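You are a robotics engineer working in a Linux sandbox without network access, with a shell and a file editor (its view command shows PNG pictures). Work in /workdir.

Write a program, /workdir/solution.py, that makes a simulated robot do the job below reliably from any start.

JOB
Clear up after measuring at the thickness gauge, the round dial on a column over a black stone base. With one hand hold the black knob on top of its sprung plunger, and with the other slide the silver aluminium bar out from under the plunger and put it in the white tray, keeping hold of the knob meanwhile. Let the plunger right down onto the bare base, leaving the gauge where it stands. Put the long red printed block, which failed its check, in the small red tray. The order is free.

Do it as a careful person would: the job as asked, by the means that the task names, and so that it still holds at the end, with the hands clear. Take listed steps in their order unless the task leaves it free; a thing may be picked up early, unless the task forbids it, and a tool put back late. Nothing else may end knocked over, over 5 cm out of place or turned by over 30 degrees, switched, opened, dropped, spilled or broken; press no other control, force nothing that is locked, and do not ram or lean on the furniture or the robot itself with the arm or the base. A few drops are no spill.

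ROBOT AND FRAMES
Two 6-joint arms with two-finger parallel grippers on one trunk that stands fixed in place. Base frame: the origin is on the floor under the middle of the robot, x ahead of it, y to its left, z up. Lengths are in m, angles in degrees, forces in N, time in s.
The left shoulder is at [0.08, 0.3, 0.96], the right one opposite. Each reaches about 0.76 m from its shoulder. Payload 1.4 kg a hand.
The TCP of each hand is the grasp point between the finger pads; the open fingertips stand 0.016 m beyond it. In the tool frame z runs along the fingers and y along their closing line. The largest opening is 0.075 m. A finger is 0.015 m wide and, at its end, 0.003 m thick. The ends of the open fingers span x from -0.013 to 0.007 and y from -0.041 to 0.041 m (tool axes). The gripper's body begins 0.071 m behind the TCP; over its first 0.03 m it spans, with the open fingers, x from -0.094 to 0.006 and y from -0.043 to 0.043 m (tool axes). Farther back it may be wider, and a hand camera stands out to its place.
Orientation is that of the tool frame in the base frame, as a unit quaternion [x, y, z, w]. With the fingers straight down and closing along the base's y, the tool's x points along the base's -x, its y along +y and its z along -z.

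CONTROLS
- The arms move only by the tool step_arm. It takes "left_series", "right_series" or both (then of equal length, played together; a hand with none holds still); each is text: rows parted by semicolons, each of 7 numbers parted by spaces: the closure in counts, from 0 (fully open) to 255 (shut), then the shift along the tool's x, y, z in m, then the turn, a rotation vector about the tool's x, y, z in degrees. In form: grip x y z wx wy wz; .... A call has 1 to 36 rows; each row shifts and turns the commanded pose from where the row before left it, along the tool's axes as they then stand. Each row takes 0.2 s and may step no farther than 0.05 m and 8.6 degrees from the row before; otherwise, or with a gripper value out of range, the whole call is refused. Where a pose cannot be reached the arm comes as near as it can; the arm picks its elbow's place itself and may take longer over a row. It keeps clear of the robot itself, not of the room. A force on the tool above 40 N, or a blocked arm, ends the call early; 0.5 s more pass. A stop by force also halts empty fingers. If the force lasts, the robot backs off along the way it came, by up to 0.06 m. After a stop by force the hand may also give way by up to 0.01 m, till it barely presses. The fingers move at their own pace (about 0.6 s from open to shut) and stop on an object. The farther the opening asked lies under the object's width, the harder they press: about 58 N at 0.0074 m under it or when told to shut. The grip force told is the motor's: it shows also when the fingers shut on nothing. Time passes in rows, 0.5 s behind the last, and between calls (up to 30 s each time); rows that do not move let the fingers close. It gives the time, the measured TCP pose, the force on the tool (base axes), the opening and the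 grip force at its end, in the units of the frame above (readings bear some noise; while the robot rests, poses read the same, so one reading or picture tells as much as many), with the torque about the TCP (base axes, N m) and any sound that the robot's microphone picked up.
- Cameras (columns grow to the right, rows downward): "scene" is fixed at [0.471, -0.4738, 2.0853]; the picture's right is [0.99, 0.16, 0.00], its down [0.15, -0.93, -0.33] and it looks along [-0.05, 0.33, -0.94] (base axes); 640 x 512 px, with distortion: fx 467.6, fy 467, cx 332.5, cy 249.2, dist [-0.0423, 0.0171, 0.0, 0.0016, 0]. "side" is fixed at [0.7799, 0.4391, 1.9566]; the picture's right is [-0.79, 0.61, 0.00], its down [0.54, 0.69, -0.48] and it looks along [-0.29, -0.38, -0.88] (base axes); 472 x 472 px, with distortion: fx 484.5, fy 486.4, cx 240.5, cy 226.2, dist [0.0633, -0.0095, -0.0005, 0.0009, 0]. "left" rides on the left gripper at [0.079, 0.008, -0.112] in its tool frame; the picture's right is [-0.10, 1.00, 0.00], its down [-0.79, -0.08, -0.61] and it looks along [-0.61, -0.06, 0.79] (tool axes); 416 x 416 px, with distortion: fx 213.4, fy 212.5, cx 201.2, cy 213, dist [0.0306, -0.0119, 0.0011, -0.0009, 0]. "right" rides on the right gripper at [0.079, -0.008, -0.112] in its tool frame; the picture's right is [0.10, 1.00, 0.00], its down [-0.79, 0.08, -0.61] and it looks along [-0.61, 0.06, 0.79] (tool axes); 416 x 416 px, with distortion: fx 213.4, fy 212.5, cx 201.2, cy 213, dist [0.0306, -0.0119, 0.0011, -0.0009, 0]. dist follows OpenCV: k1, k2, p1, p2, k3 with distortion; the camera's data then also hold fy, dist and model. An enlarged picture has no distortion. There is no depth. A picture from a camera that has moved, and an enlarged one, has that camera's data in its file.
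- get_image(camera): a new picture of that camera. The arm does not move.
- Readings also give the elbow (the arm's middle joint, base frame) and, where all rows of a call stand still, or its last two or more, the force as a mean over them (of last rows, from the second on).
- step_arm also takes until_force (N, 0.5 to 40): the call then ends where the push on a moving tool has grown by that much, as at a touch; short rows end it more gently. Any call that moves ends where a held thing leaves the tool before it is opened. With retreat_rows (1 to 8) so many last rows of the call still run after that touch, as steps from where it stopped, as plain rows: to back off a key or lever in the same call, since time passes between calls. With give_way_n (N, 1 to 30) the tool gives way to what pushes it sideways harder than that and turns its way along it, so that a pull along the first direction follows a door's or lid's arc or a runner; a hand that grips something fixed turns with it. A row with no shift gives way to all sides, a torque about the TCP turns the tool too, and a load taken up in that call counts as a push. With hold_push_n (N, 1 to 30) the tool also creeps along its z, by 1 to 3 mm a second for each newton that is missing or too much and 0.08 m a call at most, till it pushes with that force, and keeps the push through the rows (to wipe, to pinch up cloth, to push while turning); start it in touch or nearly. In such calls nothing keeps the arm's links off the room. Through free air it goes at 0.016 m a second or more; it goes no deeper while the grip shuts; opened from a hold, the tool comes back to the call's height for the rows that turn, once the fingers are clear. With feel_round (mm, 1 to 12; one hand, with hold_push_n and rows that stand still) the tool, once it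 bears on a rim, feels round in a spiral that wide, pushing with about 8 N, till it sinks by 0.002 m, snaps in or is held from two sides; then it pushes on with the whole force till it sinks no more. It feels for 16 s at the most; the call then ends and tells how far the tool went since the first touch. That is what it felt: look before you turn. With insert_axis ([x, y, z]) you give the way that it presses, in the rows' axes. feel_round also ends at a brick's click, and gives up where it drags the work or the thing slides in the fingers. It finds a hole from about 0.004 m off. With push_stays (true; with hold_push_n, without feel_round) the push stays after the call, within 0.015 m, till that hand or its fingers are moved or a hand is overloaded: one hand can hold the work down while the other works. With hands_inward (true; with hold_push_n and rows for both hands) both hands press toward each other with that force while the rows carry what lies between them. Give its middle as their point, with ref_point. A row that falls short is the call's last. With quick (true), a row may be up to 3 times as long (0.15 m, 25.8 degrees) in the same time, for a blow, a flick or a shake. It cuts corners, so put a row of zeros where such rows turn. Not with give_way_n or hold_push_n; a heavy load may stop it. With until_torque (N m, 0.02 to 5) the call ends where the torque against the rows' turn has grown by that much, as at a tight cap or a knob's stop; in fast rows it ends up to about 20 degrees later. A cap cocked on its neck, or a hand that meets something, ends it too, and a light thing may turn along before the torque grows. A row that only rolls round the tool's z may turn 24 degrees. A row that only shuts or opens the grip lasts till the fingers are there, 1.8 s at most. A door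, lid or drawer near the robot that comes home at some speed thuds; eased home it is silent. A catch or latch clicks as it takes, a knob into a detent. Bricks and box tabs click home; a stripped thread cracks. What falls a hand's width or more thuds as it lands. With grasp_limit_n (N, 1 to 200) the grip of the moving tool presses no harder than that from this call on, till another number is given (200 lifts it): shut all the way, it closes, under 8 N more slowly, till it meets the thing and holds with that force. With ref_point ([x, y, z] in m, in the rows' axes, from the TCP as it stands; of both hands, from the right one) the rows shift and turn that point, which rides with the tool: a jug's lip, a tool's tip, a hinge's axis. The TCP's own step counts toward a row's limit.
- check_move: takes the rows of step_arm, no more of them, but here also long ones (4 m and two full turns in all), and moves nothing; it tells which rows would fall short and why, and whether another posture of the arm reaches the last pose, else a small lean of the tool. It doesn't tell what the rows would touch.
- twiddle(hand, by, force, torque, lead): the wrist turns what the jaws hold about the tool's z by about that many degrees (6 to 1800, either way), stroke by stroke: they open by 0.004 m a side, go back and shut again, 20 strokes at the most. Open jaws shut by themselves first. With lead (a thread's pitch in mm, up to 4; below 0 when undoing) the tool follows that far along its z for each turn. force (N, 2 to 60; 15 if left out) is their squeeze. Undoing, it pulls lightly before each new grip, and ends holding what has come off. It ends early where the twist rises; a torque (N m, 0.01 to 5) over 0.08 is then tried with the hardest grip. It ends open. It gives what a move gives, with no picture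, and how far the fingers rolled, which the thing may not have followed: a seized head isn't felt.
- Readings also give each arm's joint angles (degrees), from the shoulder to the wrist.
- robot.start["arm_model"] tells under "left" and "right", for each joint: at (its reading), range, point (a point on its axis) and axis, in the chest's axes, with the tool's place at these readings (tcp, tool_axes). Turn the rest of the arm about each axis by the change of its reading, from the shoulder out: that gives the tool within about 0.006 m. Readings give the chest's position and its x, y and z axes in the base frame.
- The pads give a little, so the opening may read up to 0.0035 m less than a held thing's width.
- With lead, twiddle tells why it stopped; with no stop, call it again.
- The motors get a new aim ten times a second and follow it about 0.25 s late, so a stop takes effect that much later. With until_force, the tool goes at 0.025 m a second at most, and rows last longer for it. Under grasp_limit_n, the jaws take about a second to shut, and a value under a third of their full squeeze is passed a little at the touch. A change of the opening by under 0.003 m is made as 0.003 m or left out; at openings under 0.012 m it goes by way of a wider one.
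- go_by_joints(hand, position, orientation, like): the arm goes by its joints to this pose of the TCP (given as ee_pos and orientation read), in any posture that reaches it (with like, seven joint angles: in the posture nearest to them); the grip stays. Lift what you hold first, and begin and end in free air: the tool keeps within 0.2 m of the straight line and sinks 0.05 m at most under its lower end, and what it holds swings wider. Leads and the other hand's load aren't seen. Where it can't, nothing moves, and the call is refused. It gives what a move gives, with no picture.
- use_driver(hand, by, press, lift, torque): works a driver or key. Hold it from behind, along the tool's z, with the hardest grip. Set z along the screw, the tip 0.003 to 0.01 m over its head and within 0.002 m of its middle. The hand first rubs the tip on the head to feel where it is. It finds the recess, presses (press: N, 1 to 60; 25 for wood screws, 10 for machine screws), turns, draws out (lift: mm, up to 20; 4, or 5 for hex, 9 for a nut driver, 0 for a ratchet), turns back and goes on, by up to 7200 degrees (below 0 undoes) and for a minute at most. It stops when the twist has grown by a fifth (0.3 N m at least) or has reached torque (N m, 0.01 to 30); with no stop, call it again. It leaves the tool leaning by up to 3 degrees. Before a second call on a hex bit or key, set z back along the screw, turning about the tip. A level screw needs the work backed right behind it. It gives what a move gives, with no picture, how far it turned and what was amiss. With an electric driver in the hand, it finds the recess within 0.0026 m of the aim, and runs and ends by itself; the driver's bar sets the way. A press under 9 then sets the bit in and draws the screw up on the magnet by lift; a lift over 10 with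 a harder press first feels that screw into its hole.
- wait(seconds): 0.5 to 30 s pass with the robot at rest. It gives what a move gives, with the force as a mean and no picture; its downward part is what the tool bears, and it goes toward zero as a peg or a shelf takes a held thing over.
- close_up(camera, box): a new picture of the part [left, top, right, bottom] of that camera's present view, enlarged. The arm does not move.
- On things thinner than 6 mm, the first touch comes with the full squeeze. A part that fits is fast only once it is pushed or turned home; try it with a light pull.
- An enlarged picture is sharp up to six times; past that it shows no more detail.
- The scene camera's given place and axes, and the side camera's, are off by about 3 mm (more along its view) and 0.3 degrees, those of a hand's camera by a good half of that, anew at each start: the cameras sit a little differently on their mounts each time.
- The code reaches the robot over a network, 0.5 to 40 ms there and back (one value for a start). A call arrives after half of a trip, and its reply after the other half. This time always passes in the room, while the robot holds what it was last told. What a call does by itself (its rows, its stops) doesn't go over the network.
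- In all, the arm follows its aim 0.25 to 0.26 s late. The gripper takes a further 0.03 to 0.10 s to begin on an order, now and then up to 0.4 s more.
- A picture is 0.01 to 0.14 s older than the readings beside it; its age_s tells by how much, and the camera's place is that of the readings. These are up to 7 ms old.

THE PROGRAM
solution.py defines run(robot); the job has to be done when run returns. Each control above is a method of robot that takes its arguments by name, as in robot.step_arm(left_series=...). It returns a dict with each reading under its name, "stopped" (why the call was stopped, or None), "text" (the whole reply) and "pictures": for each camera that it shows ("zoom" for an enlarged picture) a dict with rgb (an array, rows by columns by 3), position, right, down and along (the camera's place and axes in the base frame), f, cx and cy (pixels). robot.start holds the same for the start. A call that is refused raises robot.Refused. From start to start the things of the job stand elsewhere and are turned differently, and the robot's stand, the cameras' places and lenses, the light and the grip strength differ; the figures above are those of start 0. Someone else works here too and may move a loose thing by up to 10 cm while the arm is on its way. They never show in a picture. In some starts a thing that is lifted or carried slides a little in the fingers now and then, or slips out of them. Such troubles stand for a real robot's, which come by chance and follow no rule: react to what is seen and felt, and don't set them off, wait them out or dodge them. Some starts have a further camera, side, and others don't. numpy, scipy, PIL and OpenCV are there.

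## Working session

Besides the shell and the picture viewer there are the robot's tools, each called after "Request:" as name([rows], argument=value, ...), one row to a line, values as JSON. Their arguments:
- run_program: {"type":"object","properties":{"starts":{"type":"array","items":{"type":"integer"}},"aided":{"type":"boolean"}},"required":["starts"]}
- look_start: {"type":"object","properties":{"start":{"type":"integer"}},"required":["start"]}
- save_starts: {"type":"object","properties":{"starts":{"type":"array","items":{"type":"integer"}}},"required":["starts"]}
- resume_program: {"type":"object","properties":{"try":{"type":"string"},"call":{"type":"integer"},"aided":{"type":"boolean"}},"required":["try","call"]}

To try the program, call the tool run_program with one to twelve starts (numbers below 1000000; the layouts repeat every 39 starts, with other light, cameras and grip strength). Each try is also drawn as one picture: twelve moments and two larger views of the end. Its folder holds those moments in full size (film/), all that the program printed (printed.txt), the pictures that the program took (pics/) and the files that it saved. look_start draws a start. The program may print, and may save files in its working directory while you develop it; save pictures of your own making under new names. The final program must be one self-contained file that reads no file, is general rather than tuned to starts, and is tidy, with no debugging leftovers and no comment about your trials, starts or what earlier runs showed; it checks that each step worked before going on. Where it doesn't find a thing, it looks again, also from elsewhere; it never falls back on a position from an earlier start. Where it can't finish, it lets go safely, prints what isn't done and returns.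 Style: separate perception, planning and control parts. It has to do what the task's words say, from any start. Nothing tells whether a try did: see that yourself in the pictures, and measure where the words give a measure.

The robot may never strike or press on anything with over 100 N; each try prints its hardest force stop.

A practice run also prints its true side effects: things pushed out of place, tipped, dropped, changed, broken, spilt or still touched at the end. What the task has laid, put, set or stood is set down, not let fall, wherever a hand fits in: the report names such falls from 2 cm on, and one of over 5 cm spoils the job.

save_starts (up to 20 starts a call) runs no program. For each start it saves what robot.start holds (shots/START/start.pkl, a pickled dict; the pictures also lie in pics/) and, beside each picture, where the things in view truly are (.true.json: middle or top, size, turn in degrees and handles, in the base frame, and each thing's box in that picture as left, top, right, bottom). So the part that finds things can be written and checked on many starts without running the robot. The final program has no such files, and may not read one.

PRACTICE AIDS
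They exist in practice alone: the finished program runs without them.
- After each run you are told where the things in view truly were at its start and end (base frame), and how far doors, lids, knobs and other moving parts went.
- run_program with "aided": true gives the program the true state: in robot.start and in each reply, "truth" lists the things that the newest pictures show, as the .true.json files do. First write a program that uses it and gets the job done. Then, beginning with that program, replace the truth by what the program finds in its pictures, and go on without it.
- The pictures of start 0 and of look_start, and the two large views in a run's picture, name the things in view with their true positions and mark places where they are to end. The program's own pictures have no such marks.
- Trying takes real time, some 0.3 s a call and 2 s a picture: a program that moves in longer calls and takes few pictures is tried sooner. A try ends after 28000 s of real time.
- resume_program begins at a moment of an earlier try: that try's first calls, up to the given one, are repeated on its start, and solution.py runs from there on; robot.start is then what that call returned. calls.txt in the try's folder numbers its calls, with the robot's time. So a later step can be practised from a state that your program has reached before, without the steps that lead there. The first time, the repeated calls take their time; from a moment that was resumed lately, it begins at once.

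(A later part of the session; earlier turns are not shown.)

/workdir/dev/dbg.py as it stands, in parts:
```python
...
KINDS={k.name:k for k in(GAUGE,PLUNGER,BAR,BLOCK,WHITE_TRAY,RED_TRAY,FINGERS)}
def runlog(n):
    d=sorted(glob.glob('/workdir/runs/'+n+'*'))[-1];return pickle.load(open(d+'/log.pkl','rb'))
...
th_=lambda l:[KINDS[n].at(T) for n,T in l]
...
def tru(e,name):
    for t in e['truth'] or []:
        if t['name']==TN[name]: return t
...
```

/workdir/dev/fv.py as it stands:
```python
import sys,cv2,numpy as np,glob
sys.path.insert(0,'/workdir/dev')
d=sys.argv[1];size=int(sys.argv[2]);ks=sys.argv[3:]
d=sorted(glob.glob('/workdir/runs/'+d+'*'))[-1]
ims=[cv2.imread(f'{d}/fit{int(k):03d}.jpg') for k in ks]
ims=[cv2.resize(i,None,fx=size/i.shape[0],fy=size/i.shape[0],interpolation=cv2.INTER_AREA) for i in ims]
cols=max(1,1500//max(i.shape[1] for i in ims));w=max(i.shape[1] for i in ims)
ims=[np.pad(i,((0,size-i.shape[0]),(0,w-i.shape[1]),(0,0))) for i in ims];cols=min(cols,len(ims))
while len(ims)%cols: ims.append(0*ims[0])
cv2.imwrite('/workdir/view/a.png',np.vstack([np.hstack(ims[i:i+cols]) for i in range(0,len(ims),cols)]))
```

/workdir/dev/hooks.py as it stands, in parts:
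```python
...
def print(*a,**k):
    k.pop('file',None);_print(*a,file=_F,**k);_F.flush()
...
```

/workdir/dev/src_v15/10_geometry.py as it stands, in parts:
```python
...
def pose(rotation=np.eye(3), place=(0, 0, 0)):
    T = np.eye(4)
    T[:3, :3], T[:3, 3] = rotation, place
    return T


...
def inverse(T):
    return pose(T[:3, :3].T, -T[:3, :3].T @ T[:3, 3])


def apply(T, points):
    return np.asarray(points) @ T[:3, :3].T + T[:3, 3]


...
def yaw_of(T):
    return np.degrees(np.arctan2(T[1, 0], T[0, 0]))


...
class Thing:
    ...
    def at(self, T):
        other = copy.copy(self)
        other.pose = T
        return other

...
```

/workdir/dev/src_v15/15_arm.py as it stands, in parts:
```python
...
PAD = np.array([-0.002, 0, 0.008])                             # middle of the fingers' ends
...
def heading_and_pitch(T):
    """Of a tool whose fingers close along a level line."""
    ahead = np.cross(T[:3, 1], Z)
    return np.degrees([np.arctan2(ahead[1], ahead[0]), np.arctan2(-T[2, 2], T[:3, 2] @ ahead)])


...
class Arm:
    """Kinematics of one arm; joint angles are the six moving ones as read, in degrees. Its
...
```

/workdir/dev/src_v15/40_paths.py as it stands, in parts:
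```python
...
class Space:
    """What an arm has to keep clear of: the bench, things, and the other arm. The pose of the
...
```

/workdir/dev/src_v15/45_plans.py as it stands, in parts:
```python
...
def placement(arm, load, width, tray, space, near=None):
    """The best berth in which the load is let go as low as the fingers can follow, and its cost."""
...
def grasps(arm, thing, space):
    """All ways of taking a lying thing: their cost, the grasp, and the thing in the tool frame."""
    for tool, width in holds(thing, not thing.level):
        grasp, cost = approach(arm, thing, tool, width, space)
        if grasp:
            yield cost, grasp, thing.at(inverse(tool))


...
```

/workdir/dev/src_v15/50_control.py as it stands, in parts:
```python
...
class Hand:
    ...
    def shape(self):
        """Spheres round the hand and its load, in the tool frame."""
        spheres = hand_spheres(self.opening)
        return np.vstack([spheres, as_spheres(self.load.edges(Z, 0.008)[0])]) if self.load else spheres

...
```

```bash
cd /workdir; awk '$1+0>=0 && $1+0<=38' runs/018_start400/log.txt | grep -vE "settle|creep|recover" | cut -c1-130 | head -40; echo; awk '$1+0>=8 && $1+0<=92' runs/018_start394/log.txt | grep -vE "settle|creep|recover" | cut -c1-130 | head -70
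```

```text
   4.3 locate r gauge
   4.3 park r 
   5.2   examine#0 scene gauge 0.18 [ 0.647 -0.883  0.975] 46 [0.18 0.09 0.07]
   5.2   examine#1 scene gauge 0.17 [ 0.58  -0.795  0.975] -45 [0.17 0.11 0.22]
   5.2   examine#2 scene gauge 0.25 [ 0.785 -0.249  0.975] -14 [0.28 0.01 0.08]
   5.2   examine#3 scene gauge 0.24 [ 0.637 -0.851  0.975] -46 [0.24 0.07 0.37]
   5.2   examine#4 scene gauge 0.16 [ 0.732 -0.235  0.975] -16 [0.17 0.04 0.31]
   5.2   examine#5 scene gauge 0.19 [ 0.61  -0.912  0.975] 45 [0.19 0.08 0.34]
   5.2   examine#6 scene gauge 0.24 [ 0.637 -0.852  0.975] -45 [0.24 0.08 0.43]
   5.2   examine#7 scene gauge 0.20 [ 0.582 -0.362  0.975] 46 [0.2  0.27 0.07]
   5.2   examine#8 side gauge 0.75 [ 0.544 -0.356  0.975] -45 [0.75 0.79 0.74]
   5.2   examine#9 scene red tray 0.74 [ 0.385 -0.696  0.873] -16 [0.74]
   5.2   examine#11 scene block 0.68 [ 0.34  -0.532  0.872] 16 [0.41]
   5.2   examine#12 scene white tray 0.74 [ 0.769 -0.245  0.88 ] -14 [0.74]
   5.2 put r block,red tray
   5.2 trace r block
   5.2 locate r block
   5.2   examine#14 scene block 0.66 [ 0.34  -0.532  0.872] 16 [0.41]
   5.2 pick r block,red tray
   5.2 locate r red tray
   5.2   examine#15 scene red tray 0.75 [ 0.385 -0.696  0.873] -16 [0.75]
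   5.2    plan choose_grasp w40 o66 hp[ 0. 50.] x-19
  24.2    open r [] 75.0 0.0
  24.2 view r block
  27.0   mount right 0.77 [-0.7 -1.7 -0.7]
  27.0   look#17 r block 1 [0.94] [210] corr [-8.7 -5.3  2.4] [-1.7 -0.9  0.7] own [ 0.4  0.  -0.6]
  27.0   examine#18 side red tray 0.39 [ 0.395 -0.696  0.873] -16 [0.39]
  27.0 SETBACK the red tray is not where it was
  27.0 put r block,red tray
  27.0 trace r block
  27.0 locate r block
  27.0   examine#20 side block 0.82 [ 0.351 -0.532  0.872] 15 [0.29]
  27.0 pick r block,red tray
  27.0 locate r red tray
  27.0   examine#21 side red tray 0.39 [ 0.395 -0.696  0.873] -16 [0.39]
  27.0 park r 
  31.4   examine#22 scene red tray 0.75 [ 0.385 -0.696  0.873] -16 [0.75]
  31.4    plan choose_grasp w40 o66 hp[ 0. 50.] x-19
  34.6    open r [] 75.0 0.1
  34.6 view r block

  16.7    open r [] 75.1 0.1
  16.7 view r block
  19.9   mount right 0.85 [ 1.7  2.  -0.2]
  19.9   look#9 r block 1 [0.84] [168] corr [-8.3 -6.4 17.8] [ 0.4 -4.6 -0.5] own [0.2 0.  0. ]
  19.9   examine#10 scene red tray 0.80 [ 0.623 -0.717  0.873] -0 [0.8]
  19.9    plan choose_grasp w40 o66 hp[ 0. 30.] x0
  19.9 reach_down r block
  22.2    open r ['66.0'] 66.1 0.0
  24.1   look#11 r block 1 [0.81] [213] corr [ 0.1 -1.1 -1.5] [-0.   0.3 -0.5] own [-0.1  0.1  0.2]
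  24.1 align r block
  27.1   look#12 r block 1 [0.91] [240] corr [ 0.1 -0.8 -0.3] [-0.1 -0.2 -0.1] own [0.  0.1 0.1]
  27.1 descend r 
  32.0 take r block
  34.0    grip r (40,) 39.1 36.9
  34.0 depart r 
  35.9 lay r red tray
  35.9 carry_over r red tray
  38.9    load 0.92/54 [-0.6 -0.1 -0.3] 0.1
  38.9   look#13 r red tray 1 [0.83] [202] corr [ 1.3  1.5 -2. ] [ 0.  -0.3  0.2] own [-0.1 -0.2  0.2]
  38.9 align r red tray
  41.1    load 0.94/66 [-0.3 -0.1 -0.1] 0.1
  41.1   look#14 r red tray 1 [0.76] [157] corr [ 0.2 -0.3 -0.8] [ 0.1  0.1 -0.1] own [-0.1  0.1  0. ]
  41.1 descend r 
  47.7 let_go r 
  49.3    open r ['45.0'] 43.8 0.0
  49.3 rise_from r red tray
  51.2 depart r 
  52.6   look#15 r red tray 1 [0.57] [148] corr [ -2.2  -0.3 -14.3] [ 0.8  1.3 -0.7] own [-0.9  1.2 -0. ]
  52.6   round#16 0.021 True 0.97/87 [ 0.627 -0.716  0.891] tilt 16
  52.6 trace r block
  52.6 pick r block,red tray
  52.6    plan choose_grasp w40 o66 hp[ 0. 30.] x0
  73.2    open r [] 44.1 0.1
  73.2 view r red tray,block
  76.3   look#17 r red tray,block 0 [0.31 0.31] [162 109] corr [0. 0. 0.] [0. 0. 0.] own [-0.2 -0.1 -0.1 -0.3  0.3  0.1 -0.1 -0.1 
  79.3   look#18 r red tray,block 0 [0.51 0.97] [210  87] corr [0. 0. 0.] [0. 0. 0.] own [ 0.1 -0.  -0.9  0.1  1.  -0.   0.3 -1.2 
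  79.3 SETBACK the red tray is not where it was
  79.3 put r block,red tray
  79.3 trace r block
  79.3 pick r block,red tray
  79.3    plan choose_grasp w40 o66 hp[ 0. 30.] x0
  81.5    open r [] 44.4 0.0
  81.5 view r red tray,block
  82.4   look#19 r red tray,block 0 [0.33 0.29] [159 109] corr [0. 0. 0.] [0. 0. 0.] own [ 0.1 -0.2  0.   0.1  0.3 -0.4 -0.   0.1 
  85.3   look#20 r red tray,block 0 [0.57 0.53] [156  71] corr [0. 0. 0.] [0. 0. 0.] own [ 0.5  0.  -0.8 -0.6  0.7  0.3  0.1 -1.2 
  85.3 SETBACK the red tray is not where it was
  85.3 put r block,red tray
  85.3 trace r block
  85.3 pick r block,red tray
  85.3    plan choose_grasp w40 o66 hp[ 0. 30.] x0
  87.4    open r [] 44.4 0.0
  87.4 view r red tray,block
  88.4   look#21 r red tray,block 0 [0.35 0.3 ] [155 106] corr [0. 0. 0.] [0. 0. 0.] own [ 0.  -0.1 -0.  -0.   0.3  0.   0.1  0.  
  91.2   look#22 r red tray,block 0 [0.52 0.95] [177  85] corr [0. 0. 0.] [0. 0. 0.] own [ 0.1 -0.  -0.9  0.1  0.9 -0.   0.4 -1.2 
  91.2 SETBACK the red tray is not where it was
  91.2 put r block,red tray
  91.2 trace r block
  91.2 pick r block,red tray
  91.2    plan choose_grasp w40 o66 hp[ 0. 30.] x0
```

```bash
cd /workdir; python dev/fv.py 018_start400 300 7 18 15; cp view/a.png view/b.png; python dev/fv.py 018_start394 300 13 14 15 16 17 18 20 22; python - <<'EOF'
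import cv2,numpy as np
a=cv2.imread('/workdir/view/a.png');b=cv2.imread('/workdir/view/b.png')
w=max(a.shape[1],b.shape[1]);p=lambda i:np.pad(i,((0,0),(0,w-i.shape[1]),(0,0)))
cv2.imwrite('/workdir/view/a.png',np.vstack([p(b),p(a)]))
EOF
awk '$1+0>=41 && $1+0<=53' runs/018_start394/log.txt | cut -c1-150; cd dev; python - <<'EOF'
from dbg import *
L=runlog('018_start394')
for k in (14,15,16,17,18,22):
    e=L['fits'][k];print(k,[(n,np.round(tru(e,n)['centre'],4),tru(e,n)['yaw']) for n in('block','red tray') if tru(e,n)],np.round(e['hands']['right'][2]))
EOF
```

```text
  41.1    settle r 1 [-0.7 -0.6 -2.5] -> [-0.6  0.  -1.4] 0.6
  41.1    load 0.94/66 [-0.3 -0.1 -0.1] 0.1
  41.1   look#14 r red tray 1 [0.76] [157] corr [ 0.2 -0.3 -0.8] [ 0.1  0.1 -0.1] own [-0.1  0.1  0. ]
  41.1 descend r 
  42.4    creep r 1 len 5 off [0.3] F [-3.5, 4.1, -0.2]
  43.3    creep r 1 len 6 off [0.5] F [1.2, -1.1, 0.3]
  44.5    creep r 1 len 5 off [2.1] F [10.4, -9.1, -1.9]
  46.6    settle r 1 [0.5 1.1 3.7] -> [-0.4  2.1  1.1] 1.2
  46.6    creep r 2 len 5 off [2.5 2.2] F [2.0, -1.3, -1.5]
  47.7    creep r 1 len 6 off [1.1] F [7.1, -6.4, -1.6]
  47.7 let_go r 
  49.3    open r ['45.0'] 43.8 0.0
  49.3 rise_from r red tray
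  51.2    creep r 2 len 12 off [1.1 0.7] F [4.6, -3.7, -2.7]
  51.2 depart r 
  52.6   look#15 r red tray 1 [0.57] [148] corr [ -2.2  -0.3 -14.3] [ 0.8  1.3 -0.7] own [-0.9  1.2 -0. ]
  52.6   round#16 0.021 True 0.97/87 [ 0.627 -0.716  0.891] tilt 16
  52.6 trace r block
  52.6 pick r block,red tray
  52.6    plan choose_grasp w40 o66 hp[ 0. 30.] x0
14 [('block', array([ 0.623, -0.712,  0.915]), 87.0), ('red tray', array([ 0.621, -0.712,  0.873]), 180.0)] [-43.  71.  33.  13.  52. -17.]
15 [('block', array([ 0.615, -0.709,  0.889]), 87.0), ('red tray', array([ 0.614, -0.711,  0.886]), 177.0)] [-44.  69.  40.  10.  52. -18.]
16 [('block', array([ 0.615, -0.71 ,  0.889]), 87.0), ('red tray', array([ 0.614, -0.711,  0.886]), 177.0)] [-44.  69.  40.  10.  52. -18.]
17 [('block', array([ 0.543, -0.709,  0.913]), 87.0), ('red tray', array([ 0.542, -0.71 ,  0.909]), 178.0)] [-50.  49.  77. -14.  45. -18.]
18 [('block', array([ 0.543, -0.709,  0.913]), 87.0), ('red tray', array([ 0.542, -0.71 ,  0.909]), 178.0)] [-50.  49.  78. -14.  45. -18.]
22 [('block', array([ 0.543, -0.708,  0.913]), 87.0), ('red tray', array([ 0.543, -0.71 ,  0.91 ]), 178.0)] [-50.  49.  77. -14.  44. -18.]
```

View /workdir/view/a.png

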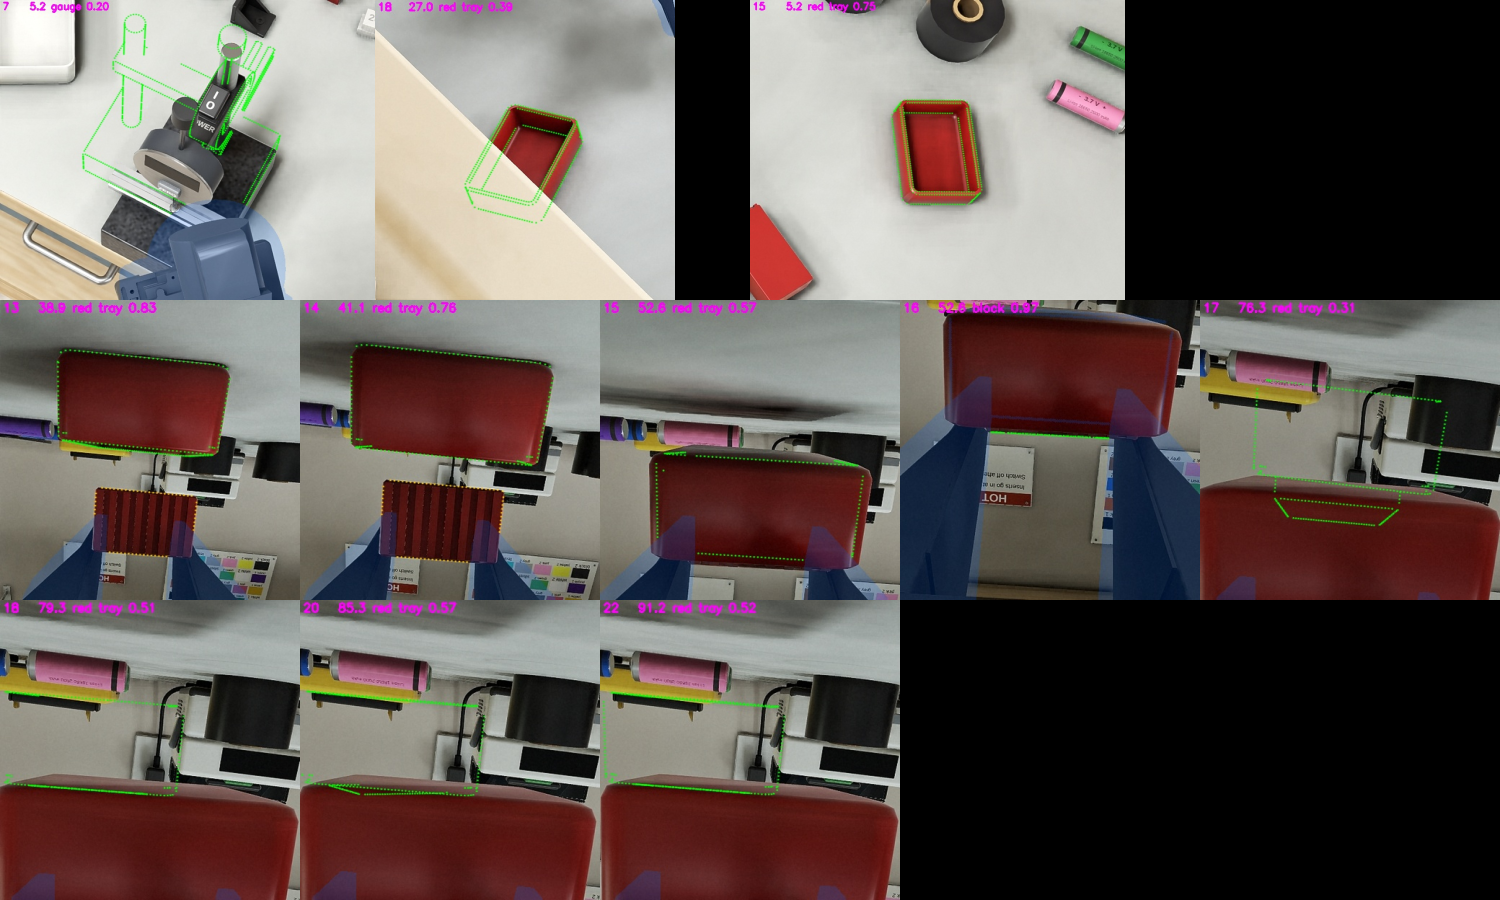

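```bash
cd /workdir; awk '$1+0>=236 && $1+0<=322' runs/018_start394/log.txt | grep -vE "settle|recover" | cut -c1-150 | head -50
```

```text
 238.4    grip r (20,) 21.5 15.9
 238.4 trace l bar
 238.4 reach_for_bar l 
 238.4    plan end_grasp w20 o68 hp[-141.   14.] x48 c9.9
 240.1    open l [] 75.1 0.1
 240.1 view l gauge,bar,plunger
 244.3   mount left 0.82 [ 0.1  1.3 -1.2]
 244.3   look#48 l gauge,bar,plunger 3 [0.68 0.76 0.5 ] [452 160  51] corr [-2.   2.7 -1.5] [-1.6  2.1  0.8] own [ 0.1 -0.1  0.3 -0.2  0.1 -0.2 -0.3]
 244.3    plan end_grasp w20 o68 hp[-141.   12.] x48 c9.9
 246.9    open l ['67.9'] 67.9 0.1
 248.4 close_in l 
 248.4   look#49 l gauge,bar,plunger 3 [0.72 0.85 0.52] [482 158  51] corr [-0.3  0.   0. ] [ 0.1  0.  -0.1] own [0.1 0.1 0.3 0.  0.  0.  0.1]
 248.4    plan end_grasp w20 o67 hp[-141.   14.] x48 c9.9
 248.4 align l gauge,bar,plunger
 255.5    creep l 6 len 35 off [1.5 0.7 1.4 1.1 0.9 1.3] F [-12.4, 13.6, 0.4]
 255.5   look#50 l gauge,bar,plunger 3 [0.62 0.76 0.49] [445 129  30] corr [-0.7 -1.  -0.8] [ 0.2  0.1 -0.1] own [ 0.   0.4 -0.   0.  -0.   0.1  0. ]
 255.5 move_plunger r 
 260.6    creep r 5 len 12 off [0.6 0.3 0.4 0.4 0.3] F [2.5, -1.1, -1.9]
 260.6 slide_bar_out l 
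 260.6 take l bar
 263.6    grip l (40,) 0.0 11.0
 263.6 SETBACK the bar is not squarely between the fingers
 264.7    open l ['25.0'] 24.9 0.1
 267.2 trace l bar
 267.2 inspect l bar
 268.5    open l [] 74.8 0.1
 270.3   look#51 l gauge 1 [0.63] [593] corr [ 1.1 -0.8 -1.7] [-0.3 -0.3  0.2] own [-0.1  0.1 -0.2]
 270.3   round#52 0.021 False 0.22/443 [ 0.558 -0.335  0.909] tilt 0
 270.3   round#53 0.054 False 0.21/175 [ 0.574 -0.365  0.91 ] tilt 0
 270.3 locate l bar
 270.3   examine#54 scene bar 0.16 [ 0.523 -0.327  0.91 ] 89 [0.22]
 270.3   examine#55 side bar 0.12 [ 0.556 -0.31   0.91 ] 90 [0.17]
 270.3 park l 
 305.1   examine#56 scene bar 0.12 [ 0.529 -0.327  0.91 ] 88 [0.2]
 305.1   examine#57 side bar 0.14 [ 0.555 -0.311  0.91 ] 91 [0.16]
 305.1   examine#58 scene bar 0.39 [ 0.54  -0.078  0.87 ] -91 [0.39]
 305.1   examine#59 scene bar 0.37 [ 0.584 -0.392  0.87 ] 0 [0.37]
 305.1   examine#60 scene bar 0.30 [ 0.619 -0.391  0.87 ] 0 [0.3]
 305.1   examine#61 scene bar 0.32 [ 0.57  -0.391  0.87 ] 1 [0.32]
 305.1   examine#62 side bar 0.37 [ 0.646 -0.061  0.87 ] -91 [0.41]
 305.1   examine#63 side bar 0.31 [ 0.595 -0.274  0.87 ] -2 [0.31]
 305.1   examine#64 side bar 0.36 [ 0.646 -0.061  0.87 ] -91 [0.41]
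 305.1   examine#65 side bar 0.24 [ 0.67  -0.043  0.87 ] -90 [0.24]
 305.1   examine#66 left bar 0.41 [0.991 0.315 0.87 ] 89 [0.41]
 305.1   examine#67 left bar 0.43 [1.125 0.064 0.87 ] -14 [0.57]
 305.1   examine#68 left bar 0.43 [0.848 0.225 0.87 ] -5 [0.43]
 305.1   examine#69 left bar 0.40 [0.989 0.337 0.87 ] -92 [0.4]
 305.1   examine#70 left bar 0.42 [0.982 0.328 0.87 ] -90 [0.42]
 305.1   examine#71 left bar 0.37 [0.856 0.778 0.87 ] -4 [0.37]
 305.1   examine#72 left bar 0.35 [0.817 0.757 0.87 ] -12 [0.35]
```

```bash
cd /workdir; awk '$1+0>=30 && $1+0<=210' runs/018_start397/log.txt | grep -vE "settle|creep|recover|open|align|depart|descend|examine|locate|reach_down|take" | cut -c1-130 | head -56
```

```text
  32.4   round#11 0.021 False 0.27/328 [ 0.65  -0.587  0.872] tilt 0
  32.4   round#12 0.054 False 0.44/275 [ 0.612 -0.566  0.872] tilt 1
  32.4 pick r block,red tray
  32.4    plan choose_grasp w40 o71 hp[10. 45.] x0
  72.7 view r block
  74.3   look#16 r block 1 [0.92] [283] corr [-3.6 -0.2  6.6] [ 1.5 -3.8 -1.9] own [0.5 0.2 0.3]
  74.3    plan choose_grasp w40 o71 hp[10. 45.] x0
  80.6   look#18 r block 1 [0.83] [358] corr [ 1.2  0.7 -1.3] [ 0.7 -0.3  0. ] own [-0.1  0.1  0. ]
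  81.9   look#19 r block 1 [0.81] [404] corr [0.5 0.5 0.6] [-0.1 -0.1 -0. ] own [-0.  -0.1  0. ]
  89.1    grip r (40,) 39.4 36.1
  91.0 lay r red tray
  91.0 stop_over r red tray
 101.1 let_go r 
 104.3 trace r block
 104.3 pick r block,red tray
 104.3    plan choose_grasp w40 o66 hp[ 0. 45.] x0
 108.3 view r block
 110.1   look#21 r block 1 [0.85] [378] corr [-2.3 -1.9  1.7] [-0.5  0.7 -0.5] own [0.1 0.1 0.7]
 110.1    plan choose_grasp w40 o66 hp[ 0. 45.] x0
 116.0   look#23 r block 1 [0.86] [277] corr [ 2.1  1.2 -1.3] [0.1 0.  0.3] own [-0.3 -0.1 -0.1]
 117.2   look#24 r block 1 [0.82] [298] corr [0.4 0.6 0.3] [ 0.1 -0.1 -0. ] own [-0.  -0.1  0.1]
 123.4    grip r (40,) 39.1 35.3
 125.4 lay r red tray
 125.4 stop_over r red tray
 134.3 let_go r 
 137.5 trace r block
 137.5 pick r block,red tray
 137.5    plan choose_grasp w40 o66 hp[ 0. 45.] x0
 141.7 view r block
 143.5   look#26 r block 1 [0.85] [383] corr [-0.4  0.4  0.6] [-0.2  0.1  0. ] own [ 0.1 -0.2 -0.1]
 143.5    plan choose_grasp w40 o66 hp[ 0. 45.] x0
 149.5   look#28 r block 1 [0.86] [277] corr [ 1.6  0.5 -0.6] [ 0.  -0.   0.1] own [-0.2  0.  -0. ]
 150.7   look#29 r block 1 [0.84] [299] corr [ 0.   0.1 -0.3] [ 0.  -0.1  0. ] own [ 0. -0. -0.]
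 157.1    grip r (40,) 39.1 35.1
 159.0 lay r red tray
 159.0 stop_over r red tray
 168.0 let_go r 
 171.2 trace r block
 171.2 pick r block,red tray
 171.2    plan choose_grasp w40 o66 hp[ 0. 45.] x0
 175.4 view r block
 177.3   look#31 r block 1 [0.84] [387] corr [-1.2 -0.9  1. ] [-0.1  0.2 -0. ] own [ 0.3  0.2 -0.3]
 177.3    plan choose_grasp w40 o66 hp[ 0. 45.] x0
 183.6   look#33 r block 1 [0.86] [280] corr [ 1.4  0.2 -0.6] [-0.  -0.1  0.1] own [-0.2  0.  -0.1]
 184.8   look#34 r block 1 [0.83] [300] corr [-0.1  0.2 -0.3] [ 0.1 -0.1 -0. ] own [ 0. -0.  0.]
 191.9    grip r (40,) 39.1 35.6
 193.9 lay r red tray
 193.9 stop_over r red tray
 203.2 let_go r 
 206.4 SETBACK the block does not lie in the red tray
 208.4 put r block,red tray
 208.4 trace r block
 208.4 pick r block,red tray
 208.4    plan choose_grasp w40 o66 hp[ 0. 45.] x0
```

```bash
cd /workdir; for r in 014_start199 015_start238 014_start202 015_start241 014_start227 015_start266 018_start422 018_start394 018_start397; do echo "== $r"; grep -A14 "slide_bar_out" runs/$r/log.txt | grep -E "grip|end_grasp|SETB" | head -4| cut -c1-90; grep -B12 "slide_bar_out" runs/$r/log.txt | grep -E "end_grasp" | tail -1 | cut -c1-90; done; cd dev; python - <<'EOF'
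from dbg import *
for r in '014_start199 015_start238 014_start202 015_start241 014_start227 015_start266 018_start422 018_start394 018_start397'.split():
    L=runlog(r);last=None;n=0
    for k,e in enumerate(L['fits']):
        t=tru(e,'bar')
        if not t: continue
        c=np.array(t['centre'])
        if last is not None and np.linalg.norm(c-last[0])>0.003 and n<1:
            T=last[2]['hands']['left'][0];pad=apply(T,PAD);b=dict(last[2]['end']).get('bar')
            print(r,k,'from',last[0],last[1],'to',c,t['yaw'],'pad in bar',None if b is None else np.round(1000*apply(inverse(b),pad),1),'hp',np.round(heading_and_pitch(T)),'q',np.round(last[2]['hands']['left'][2]));n+=1
        last=(c,t['yaw'],e)
EOF
```

```text
== 014_start199
== 015_start238
 190.3    grip l (40,) 18.9 36.4
 202.6    plan end_grasp w20 o40 hp[180.  32.] x48 c2.1
 212.9 SETBACK the left arm does not reach that far
 243.9    grip l (40,) 19.5 35.9
 175.6    plan end_grasp w20 o67 hp[-142.   14.] x48 c9.9
== 014_start202
 549.2    grip l (40,) 19.7 35.9
 560.4    plan end_grasp w20 o40 hp[180.  30.] x48 c2.6
 535.1    plan end_grasp w20 o63 hp[-145.   14.] x48 c13.7
== 015_start241
 280.2    grip l (40,) 19.1 35.0
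 293.5    plan end_grasp w20 o40 hp[180.  26.] x48 c3.1
 262.7    plan end_grasp w20 o63 hp[-146.   14.] x48 c11.8
== 014_start227
 247.8    grip l (40,) 19.5 32.4
 259.1    plan end_grasp w20 o40 hp[180.  30.] x48 c2.6
 231.0    plan end_grasp w20 o66 hp[-142.   16.] x48 c9.8
== 015_start266
 161.9    grip l (40,) 19.3 32.7
 173.5    plan end_grasp w20 o40 hp[180.  30.] x48 c2.6
 182.5    grip l (40,) 19.3 35.0
 146.0    plan end_grasp w20 o66 hp[-143.   16.] x48 c9.9
== 018_start422
 206.8    grip l (40,) 19.2 33.5
 218.3    plan end_grasp w20 o40 hp[180.  32.] x48 c2.4
 191.8    plan end_grasp w20 o66 hp[-143.   16.] x48 c9.9
== 018_start394
 263.6    grip l (40,) 0.0 11.0
 263.6 SETBACK the bar is not squarely between the fingers
 248.4    plan end_grasp w20 o67 hp[-141.   14.] x48 c9.9
== 018_start397
1009.8    grip l (40,) 0.0 0.1
1009.8 SETBACK the bar is not squarely between the fingers
 996.9    plan end_grasp w20 o63 hp[-145.   16.] x48 c12.5
015_start238 35 from [ 0.553 -0.31   0.91 ] -90.0 to [ 0.533 -0.3    0.91 ] -52.0 pad in bar [47.9 -0.1 13.8] hp [-51.  14.] q [48. 72. 39. -7. 87. -4.]
014_start202 506 from [ 0.503 -0.36   0.91 ] -90.0 to [ 0.486 -0.336  0.91 ] -51.0 pad in bar [47.   1.1 14.2] hp [-56.  14.] q [52. 76. 30. -1. 86.  2.]
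015_start241 79 from [ 0.503 -0.36   0.91 ] -90.0 to [ 0.486 -0.34   0.91 ] -55.0 pad in bar [47.5 -1.1 14.2] hp [-55.  14.] q [52. 76. 29. -0. 86.  2.]
014_start227 74 from [ 0.553 -0.31   0.91 ] -90.0 to [ 0.535 -0.289  0.91 ] -47.0 pad in bar [46.3 -0.4 15.1] hp [-52.  16.] q [ 49.  68.  44. -11.  89.  -1.]
015_start266 35 from [ 0.553 -0.31   0.91 ] -90.0 to [ 0.534 -0.289  0.91 ] -49.0 pad in bar [47.  -0.7 14. ] hp [-52.  16.] q [ 49.  68.  44. -10.  88.  -1.]
018_start422 44 from [ 0.552 -0.31   0.91 ] -90.0 to [ 0.529 -0.289  0.91 ] -51.0 pad in bar [48.3 -0.1 13.7] hp [-53.  16.] q [ 49.  67.  44. -10.  88.  -1.]
018_start394 51 from [ 0.552 -0.31   0.91 ] -90.0 to [ 0.605 -0.316  0.91 ] -48.0 pad in bar [47.4  0.7 12.8] hp [-51.  14.] q [48. 71. 40. -7. 87. -3.]
018_start397 145 from [ 0.502 -0.36   0.91 ] -90.0 to [ 0.557 -0.371  0.91 ] -52.0 pad in bar [48.4  1.1 14.5] hp [-56.  16.] q [52. 76. 28.  3. 86.  2.]
```

```bash
cd /workdir; awk '$1+0>=200 && $1+0<=250' runs/018_start422/log.txt | grep -vE "settle|recover" | cut -c1-170 | head -24; cd dev; python - <<'EOF'
from dbg import *
for r,k in (('018_start422',44),('015_start266',35),('015_start241',79),('015_start238',35)):
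    L=runlog(r)
    for j in (k-1,k):
        e=L['fits'][j];T=e['hands']['left'][0];t=tru(e,'bar');print(r,j,'pad',apply(T,PAD),'start',KINDS['bar'].at(dict(e['start'])['bar']).middle,'end',KINDS['bar'].at(dict(e['end'])['bar']).middle,'true',t['centre'],t['yaw'],'gauge',dict(e['end'])['gauge'][:2,3])
EOF
cd ..; python dev/fv.py 018_start422 420 43 44; cp view/a.png view/b.png;python dev/fv.py 018_start394 420 50 51;python - <<'EOF'
import cv2,numpy as np
a=cv2.imread('/workdir/view/a.png');b=cv2.imread('/workdir/view/b.png')
cv2.imwrite('/workdir/view/a.png',np.hstack([b,a]))
EOF
```

```text
 203.8    creep r 5 len 12 off [0.2 0.2 0.2 0.1 0.4] F [1.0, -0.3, -3.9]
 203.8 slide_bar_out l 
 203.8 take l bar
 206.8    grip l (40,) 19.2 33.5
 217.2    creep l 11 len 65 off [1.4 1.2 1.4 1.9 2.  1.5 1.2 1.6 1.6 2.1 1.7] F [7.4, -7.9, -1.5]
 217.2 let_go l 
 218.3    open l ['40.0'] 40.3 0.1
 218.3 close_in l 
 218.3   look#44 l gauge,bar,plunger 2 [0.63 0.7  0.34] [400  74  30] corr [-0.4 -0.4 -0.2] [-0.2  0.3 -0. ] own [-0.8  0.2  0.2  0.  -0.   0.1 -0.1]
 218.3    plan end_grasp w20 o40 hp[180.  32.] x48 c2.4
 218.3 align l gauge,bar,plunger
 224.3    creep l 5 len 11 off [2.8 1.2 2.3 2.2 2.1] F [0.3, -0.2, -0.3]
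 225.2   look#45 l gauge,bar,plunger 3 [0.47 0.73 0.57] [364  33  46] corr [-1.9 -0.7 -0.3] [-0.4 -0.3  0.1] own [ 0.2  0.   0.2  0.4  0.2 -0.1 -0.2]
 226.5   look#46 l gauge,bar,plunger 3 [0.49 0.71 0.55] [385  35  49] corr [-1.  -0.5  0.2] [-0.1  0.  -0.1] own [ 0.1  0.  -0.   0.2  0.3  0.1  0. ]
 230.6   look#47 l gauge,bar,plunger 3 [0.51 0.74 0.55] [384  35  48] corr [-0.6  0.3 -1.4] [ 0.1  0.1 -0.1] own [ 0.1 -0.  -0.1  0.3  0.2 -0.1  0. ]
 230.6 take l bar
 232.7    grip l (40,) 19.5 36.2
 238.2    creep l 6 len 36 off [1.1 1.2 1.9 1.9 2.3 3.1] F [8.0, -9.3, -0.8]
 238.2 depart l 
 240.1 put l bar,white tray
 240.1 locate l white tray
 240.1   examine#48 scene white tray 0.86 [ 0.605 -0.042  0.88 ] 21 [0.86]
 240.1 lay l white tray
 240.1 carry_over l white tray
018_start422 43 pad [ 0.5475 -0.2625  0.9144] start [ 0.5483 -0.3112  0.91  ] end [ 0.5478 -0.3108  0.9109] true [0.552, -0.31, 0.91] -90.0 gauge [ 0.5745 -0.3236]
018_start422 44 pad [ 0.4871 -0.2446  0.9138] start [ 0.5176 -0.2812  0.91  ] end [ 0.5237 -0.2882  0.9103] true [0.529, -0.289, 0.91] -51.0 gauge [ 0.5755 -0.3223]
015_start266 34 pad [ 0.5507 -0.2635  0.9139] start [ 0.5505 -0.3106  0.91  ] end [ 0.5505 -0.3105  0.9099] true [0.553, -0.31, 0.91] -90.0 gauge [ 0.5772 -0.3233]
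015_start266 35 pad [ 0.4907 -0.2442  0.9141] start [ 0.5198 -0.2815  0.91  ] end [ 0.5286 -0.2906  0.9103] true [0.534, -0.289, 0.91] -49.0 gauge [ 0.5776 -0.3223]
015_start241 78 pad [ 0.5036 -0.3042  0.9151] start [ 0.503  -0.3521  0.91  ] end [ 0.5029 -0.3518  0.911 ] true [0.503, -0.36, 0.91] -90.0 gauge [ 0.5296 -0.3658]
015_start241 79 pad [ 0.4468 -0.2838  0.9108] start [ 0.4739 -0.3231  0.91  ] end [ 0.4774 -0.3317  0.9078] true [0.486, -0.34, 0.91] -55.0 gauge [ 0.5257 -0.365 ]
015_start238 34 pad [ 0.5566 -0.2594  0.9148] start [ 0.5575 -0.308   0.91  ] end [ 0.5575 -0.3073  0.9116] true [0.553, -0.31, 0.91] -90.0 gauge [ 0.5841 -0.3216]
015_start238 35 pad [ 0.4923 -0.2441  0.9139] start [ 0.5233 -0.279   0.91  ] end [ 0.5337 -0.2899  0.9082] true [0.533, -0.3, 0.91] -52.0 gauge [ 0.5848 -0.3172]
```

View /workdir/view/a.png

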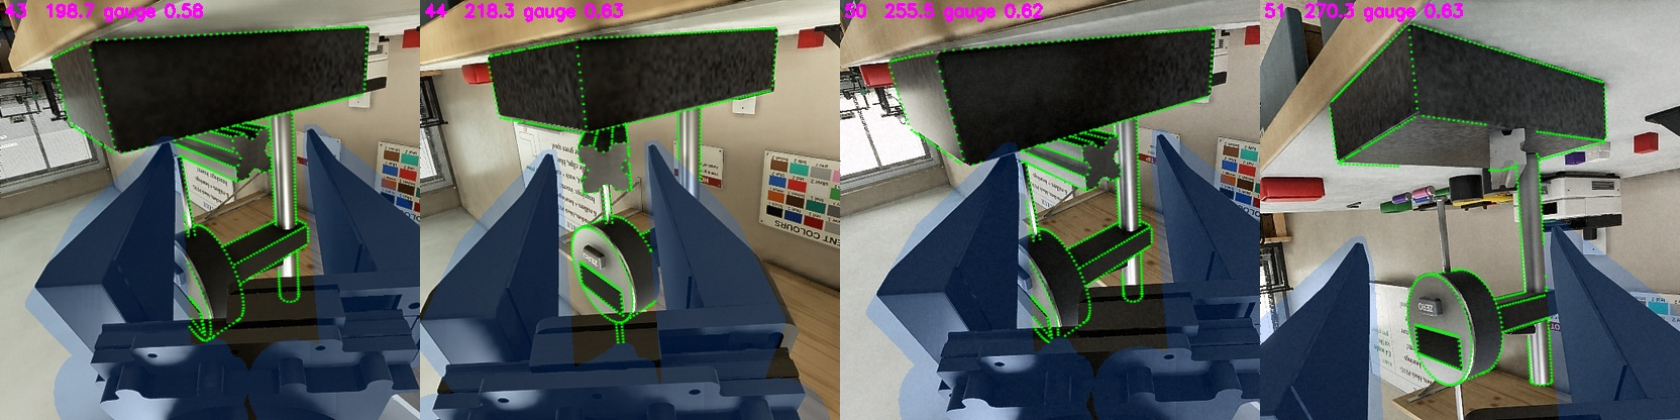

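```bash
cd /workdir/dev; cat > q14.py <<'EOF'
from dbg import *
L=runlog('018_start397');e=L['fits'][26]
o={t.name:t for t in th_(e['bl'])};blk=th_(e['end'])[0];tr=o['red tray']
bench=o['gauge'].pose@pose(place=-0.08*X);arm=Arm('right');sp=Space(list(o.values()),bench)
print(blk.middle,yaw_of(blk.pose),tr.middle,yaw_of(tr.pose))
for c,g,l in sorted(grasps(arm,blk,sp),key=lambda x:x[0]):
    p=placement(arm,l,g.width,tr,sp)[1]
    if p<20 or c<1.7: print('%.1f %.1f'%(c,p),np.round(heading_and_pitch(g.tool)),'w%.0f x%.0f'%(1e3*g.width,1e3*apply(g.tool,PAD)[0]))
EOF
python q14.py; awk '$1+0>=700 && $1+0<=900' ../runs/018_start397/log.txt | grep -E "plan|SETB|slide_tray|lay |round" | cut -c1-100 | head -14
```

```text
[ 0.537  -0.6153  0.8718] -75.01701905296348 [ 0.5916 -0.7193  0.873 ] 16.414349594222685
0.8 inf [ 0. 45.] w40 x0
0.8 inf [ 0. 50.] w40 x0
0.9 inf [ 0. 40.] w40 x0
1.2 inf [10. 55.] w40 x0
1.2 inf [ 0. 55.] w40 x-19
1.4 inf [ 0. 50.] w40 x-19
1.6 inf [10. 45.] w40 x-19
2.5 5.1 [90. 30.] w70 x0
7.7 3.7 [90. 30.] w70 x-0
 703.2 lay r red tray
 714.9    plan choose_grasp w40 o66 hp[ 0. 55.] x0
 719.4    plan choose_grasp w40 o66 hp[ 0. 55.] x0
 734.0 lay r red tray
 744.7    plan choose_grasp w70 o75 hp[90. 30.] x0
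 751.7    plan choose_grasp w70 o75 hp[90. 30.] x0
 768.7 lay r red tray
 775.6 SETBACK there is no good place for the block
 790.5 slide_tray r red tray
 840.8    plan choose_grasp w70 o75 hp[90. 35.] x0
 849.0    plan choose_grasp w70 o75 hp[90. 35.] x0
 863.3 lay r red tray
 876.6   round#130 0.021 True 0.85/103 [ 0.572 -0.702  0.876] tilt 0
 876.6    plan end_grasp w20 o49 hp[-163.   34.] x48 c4.3
```

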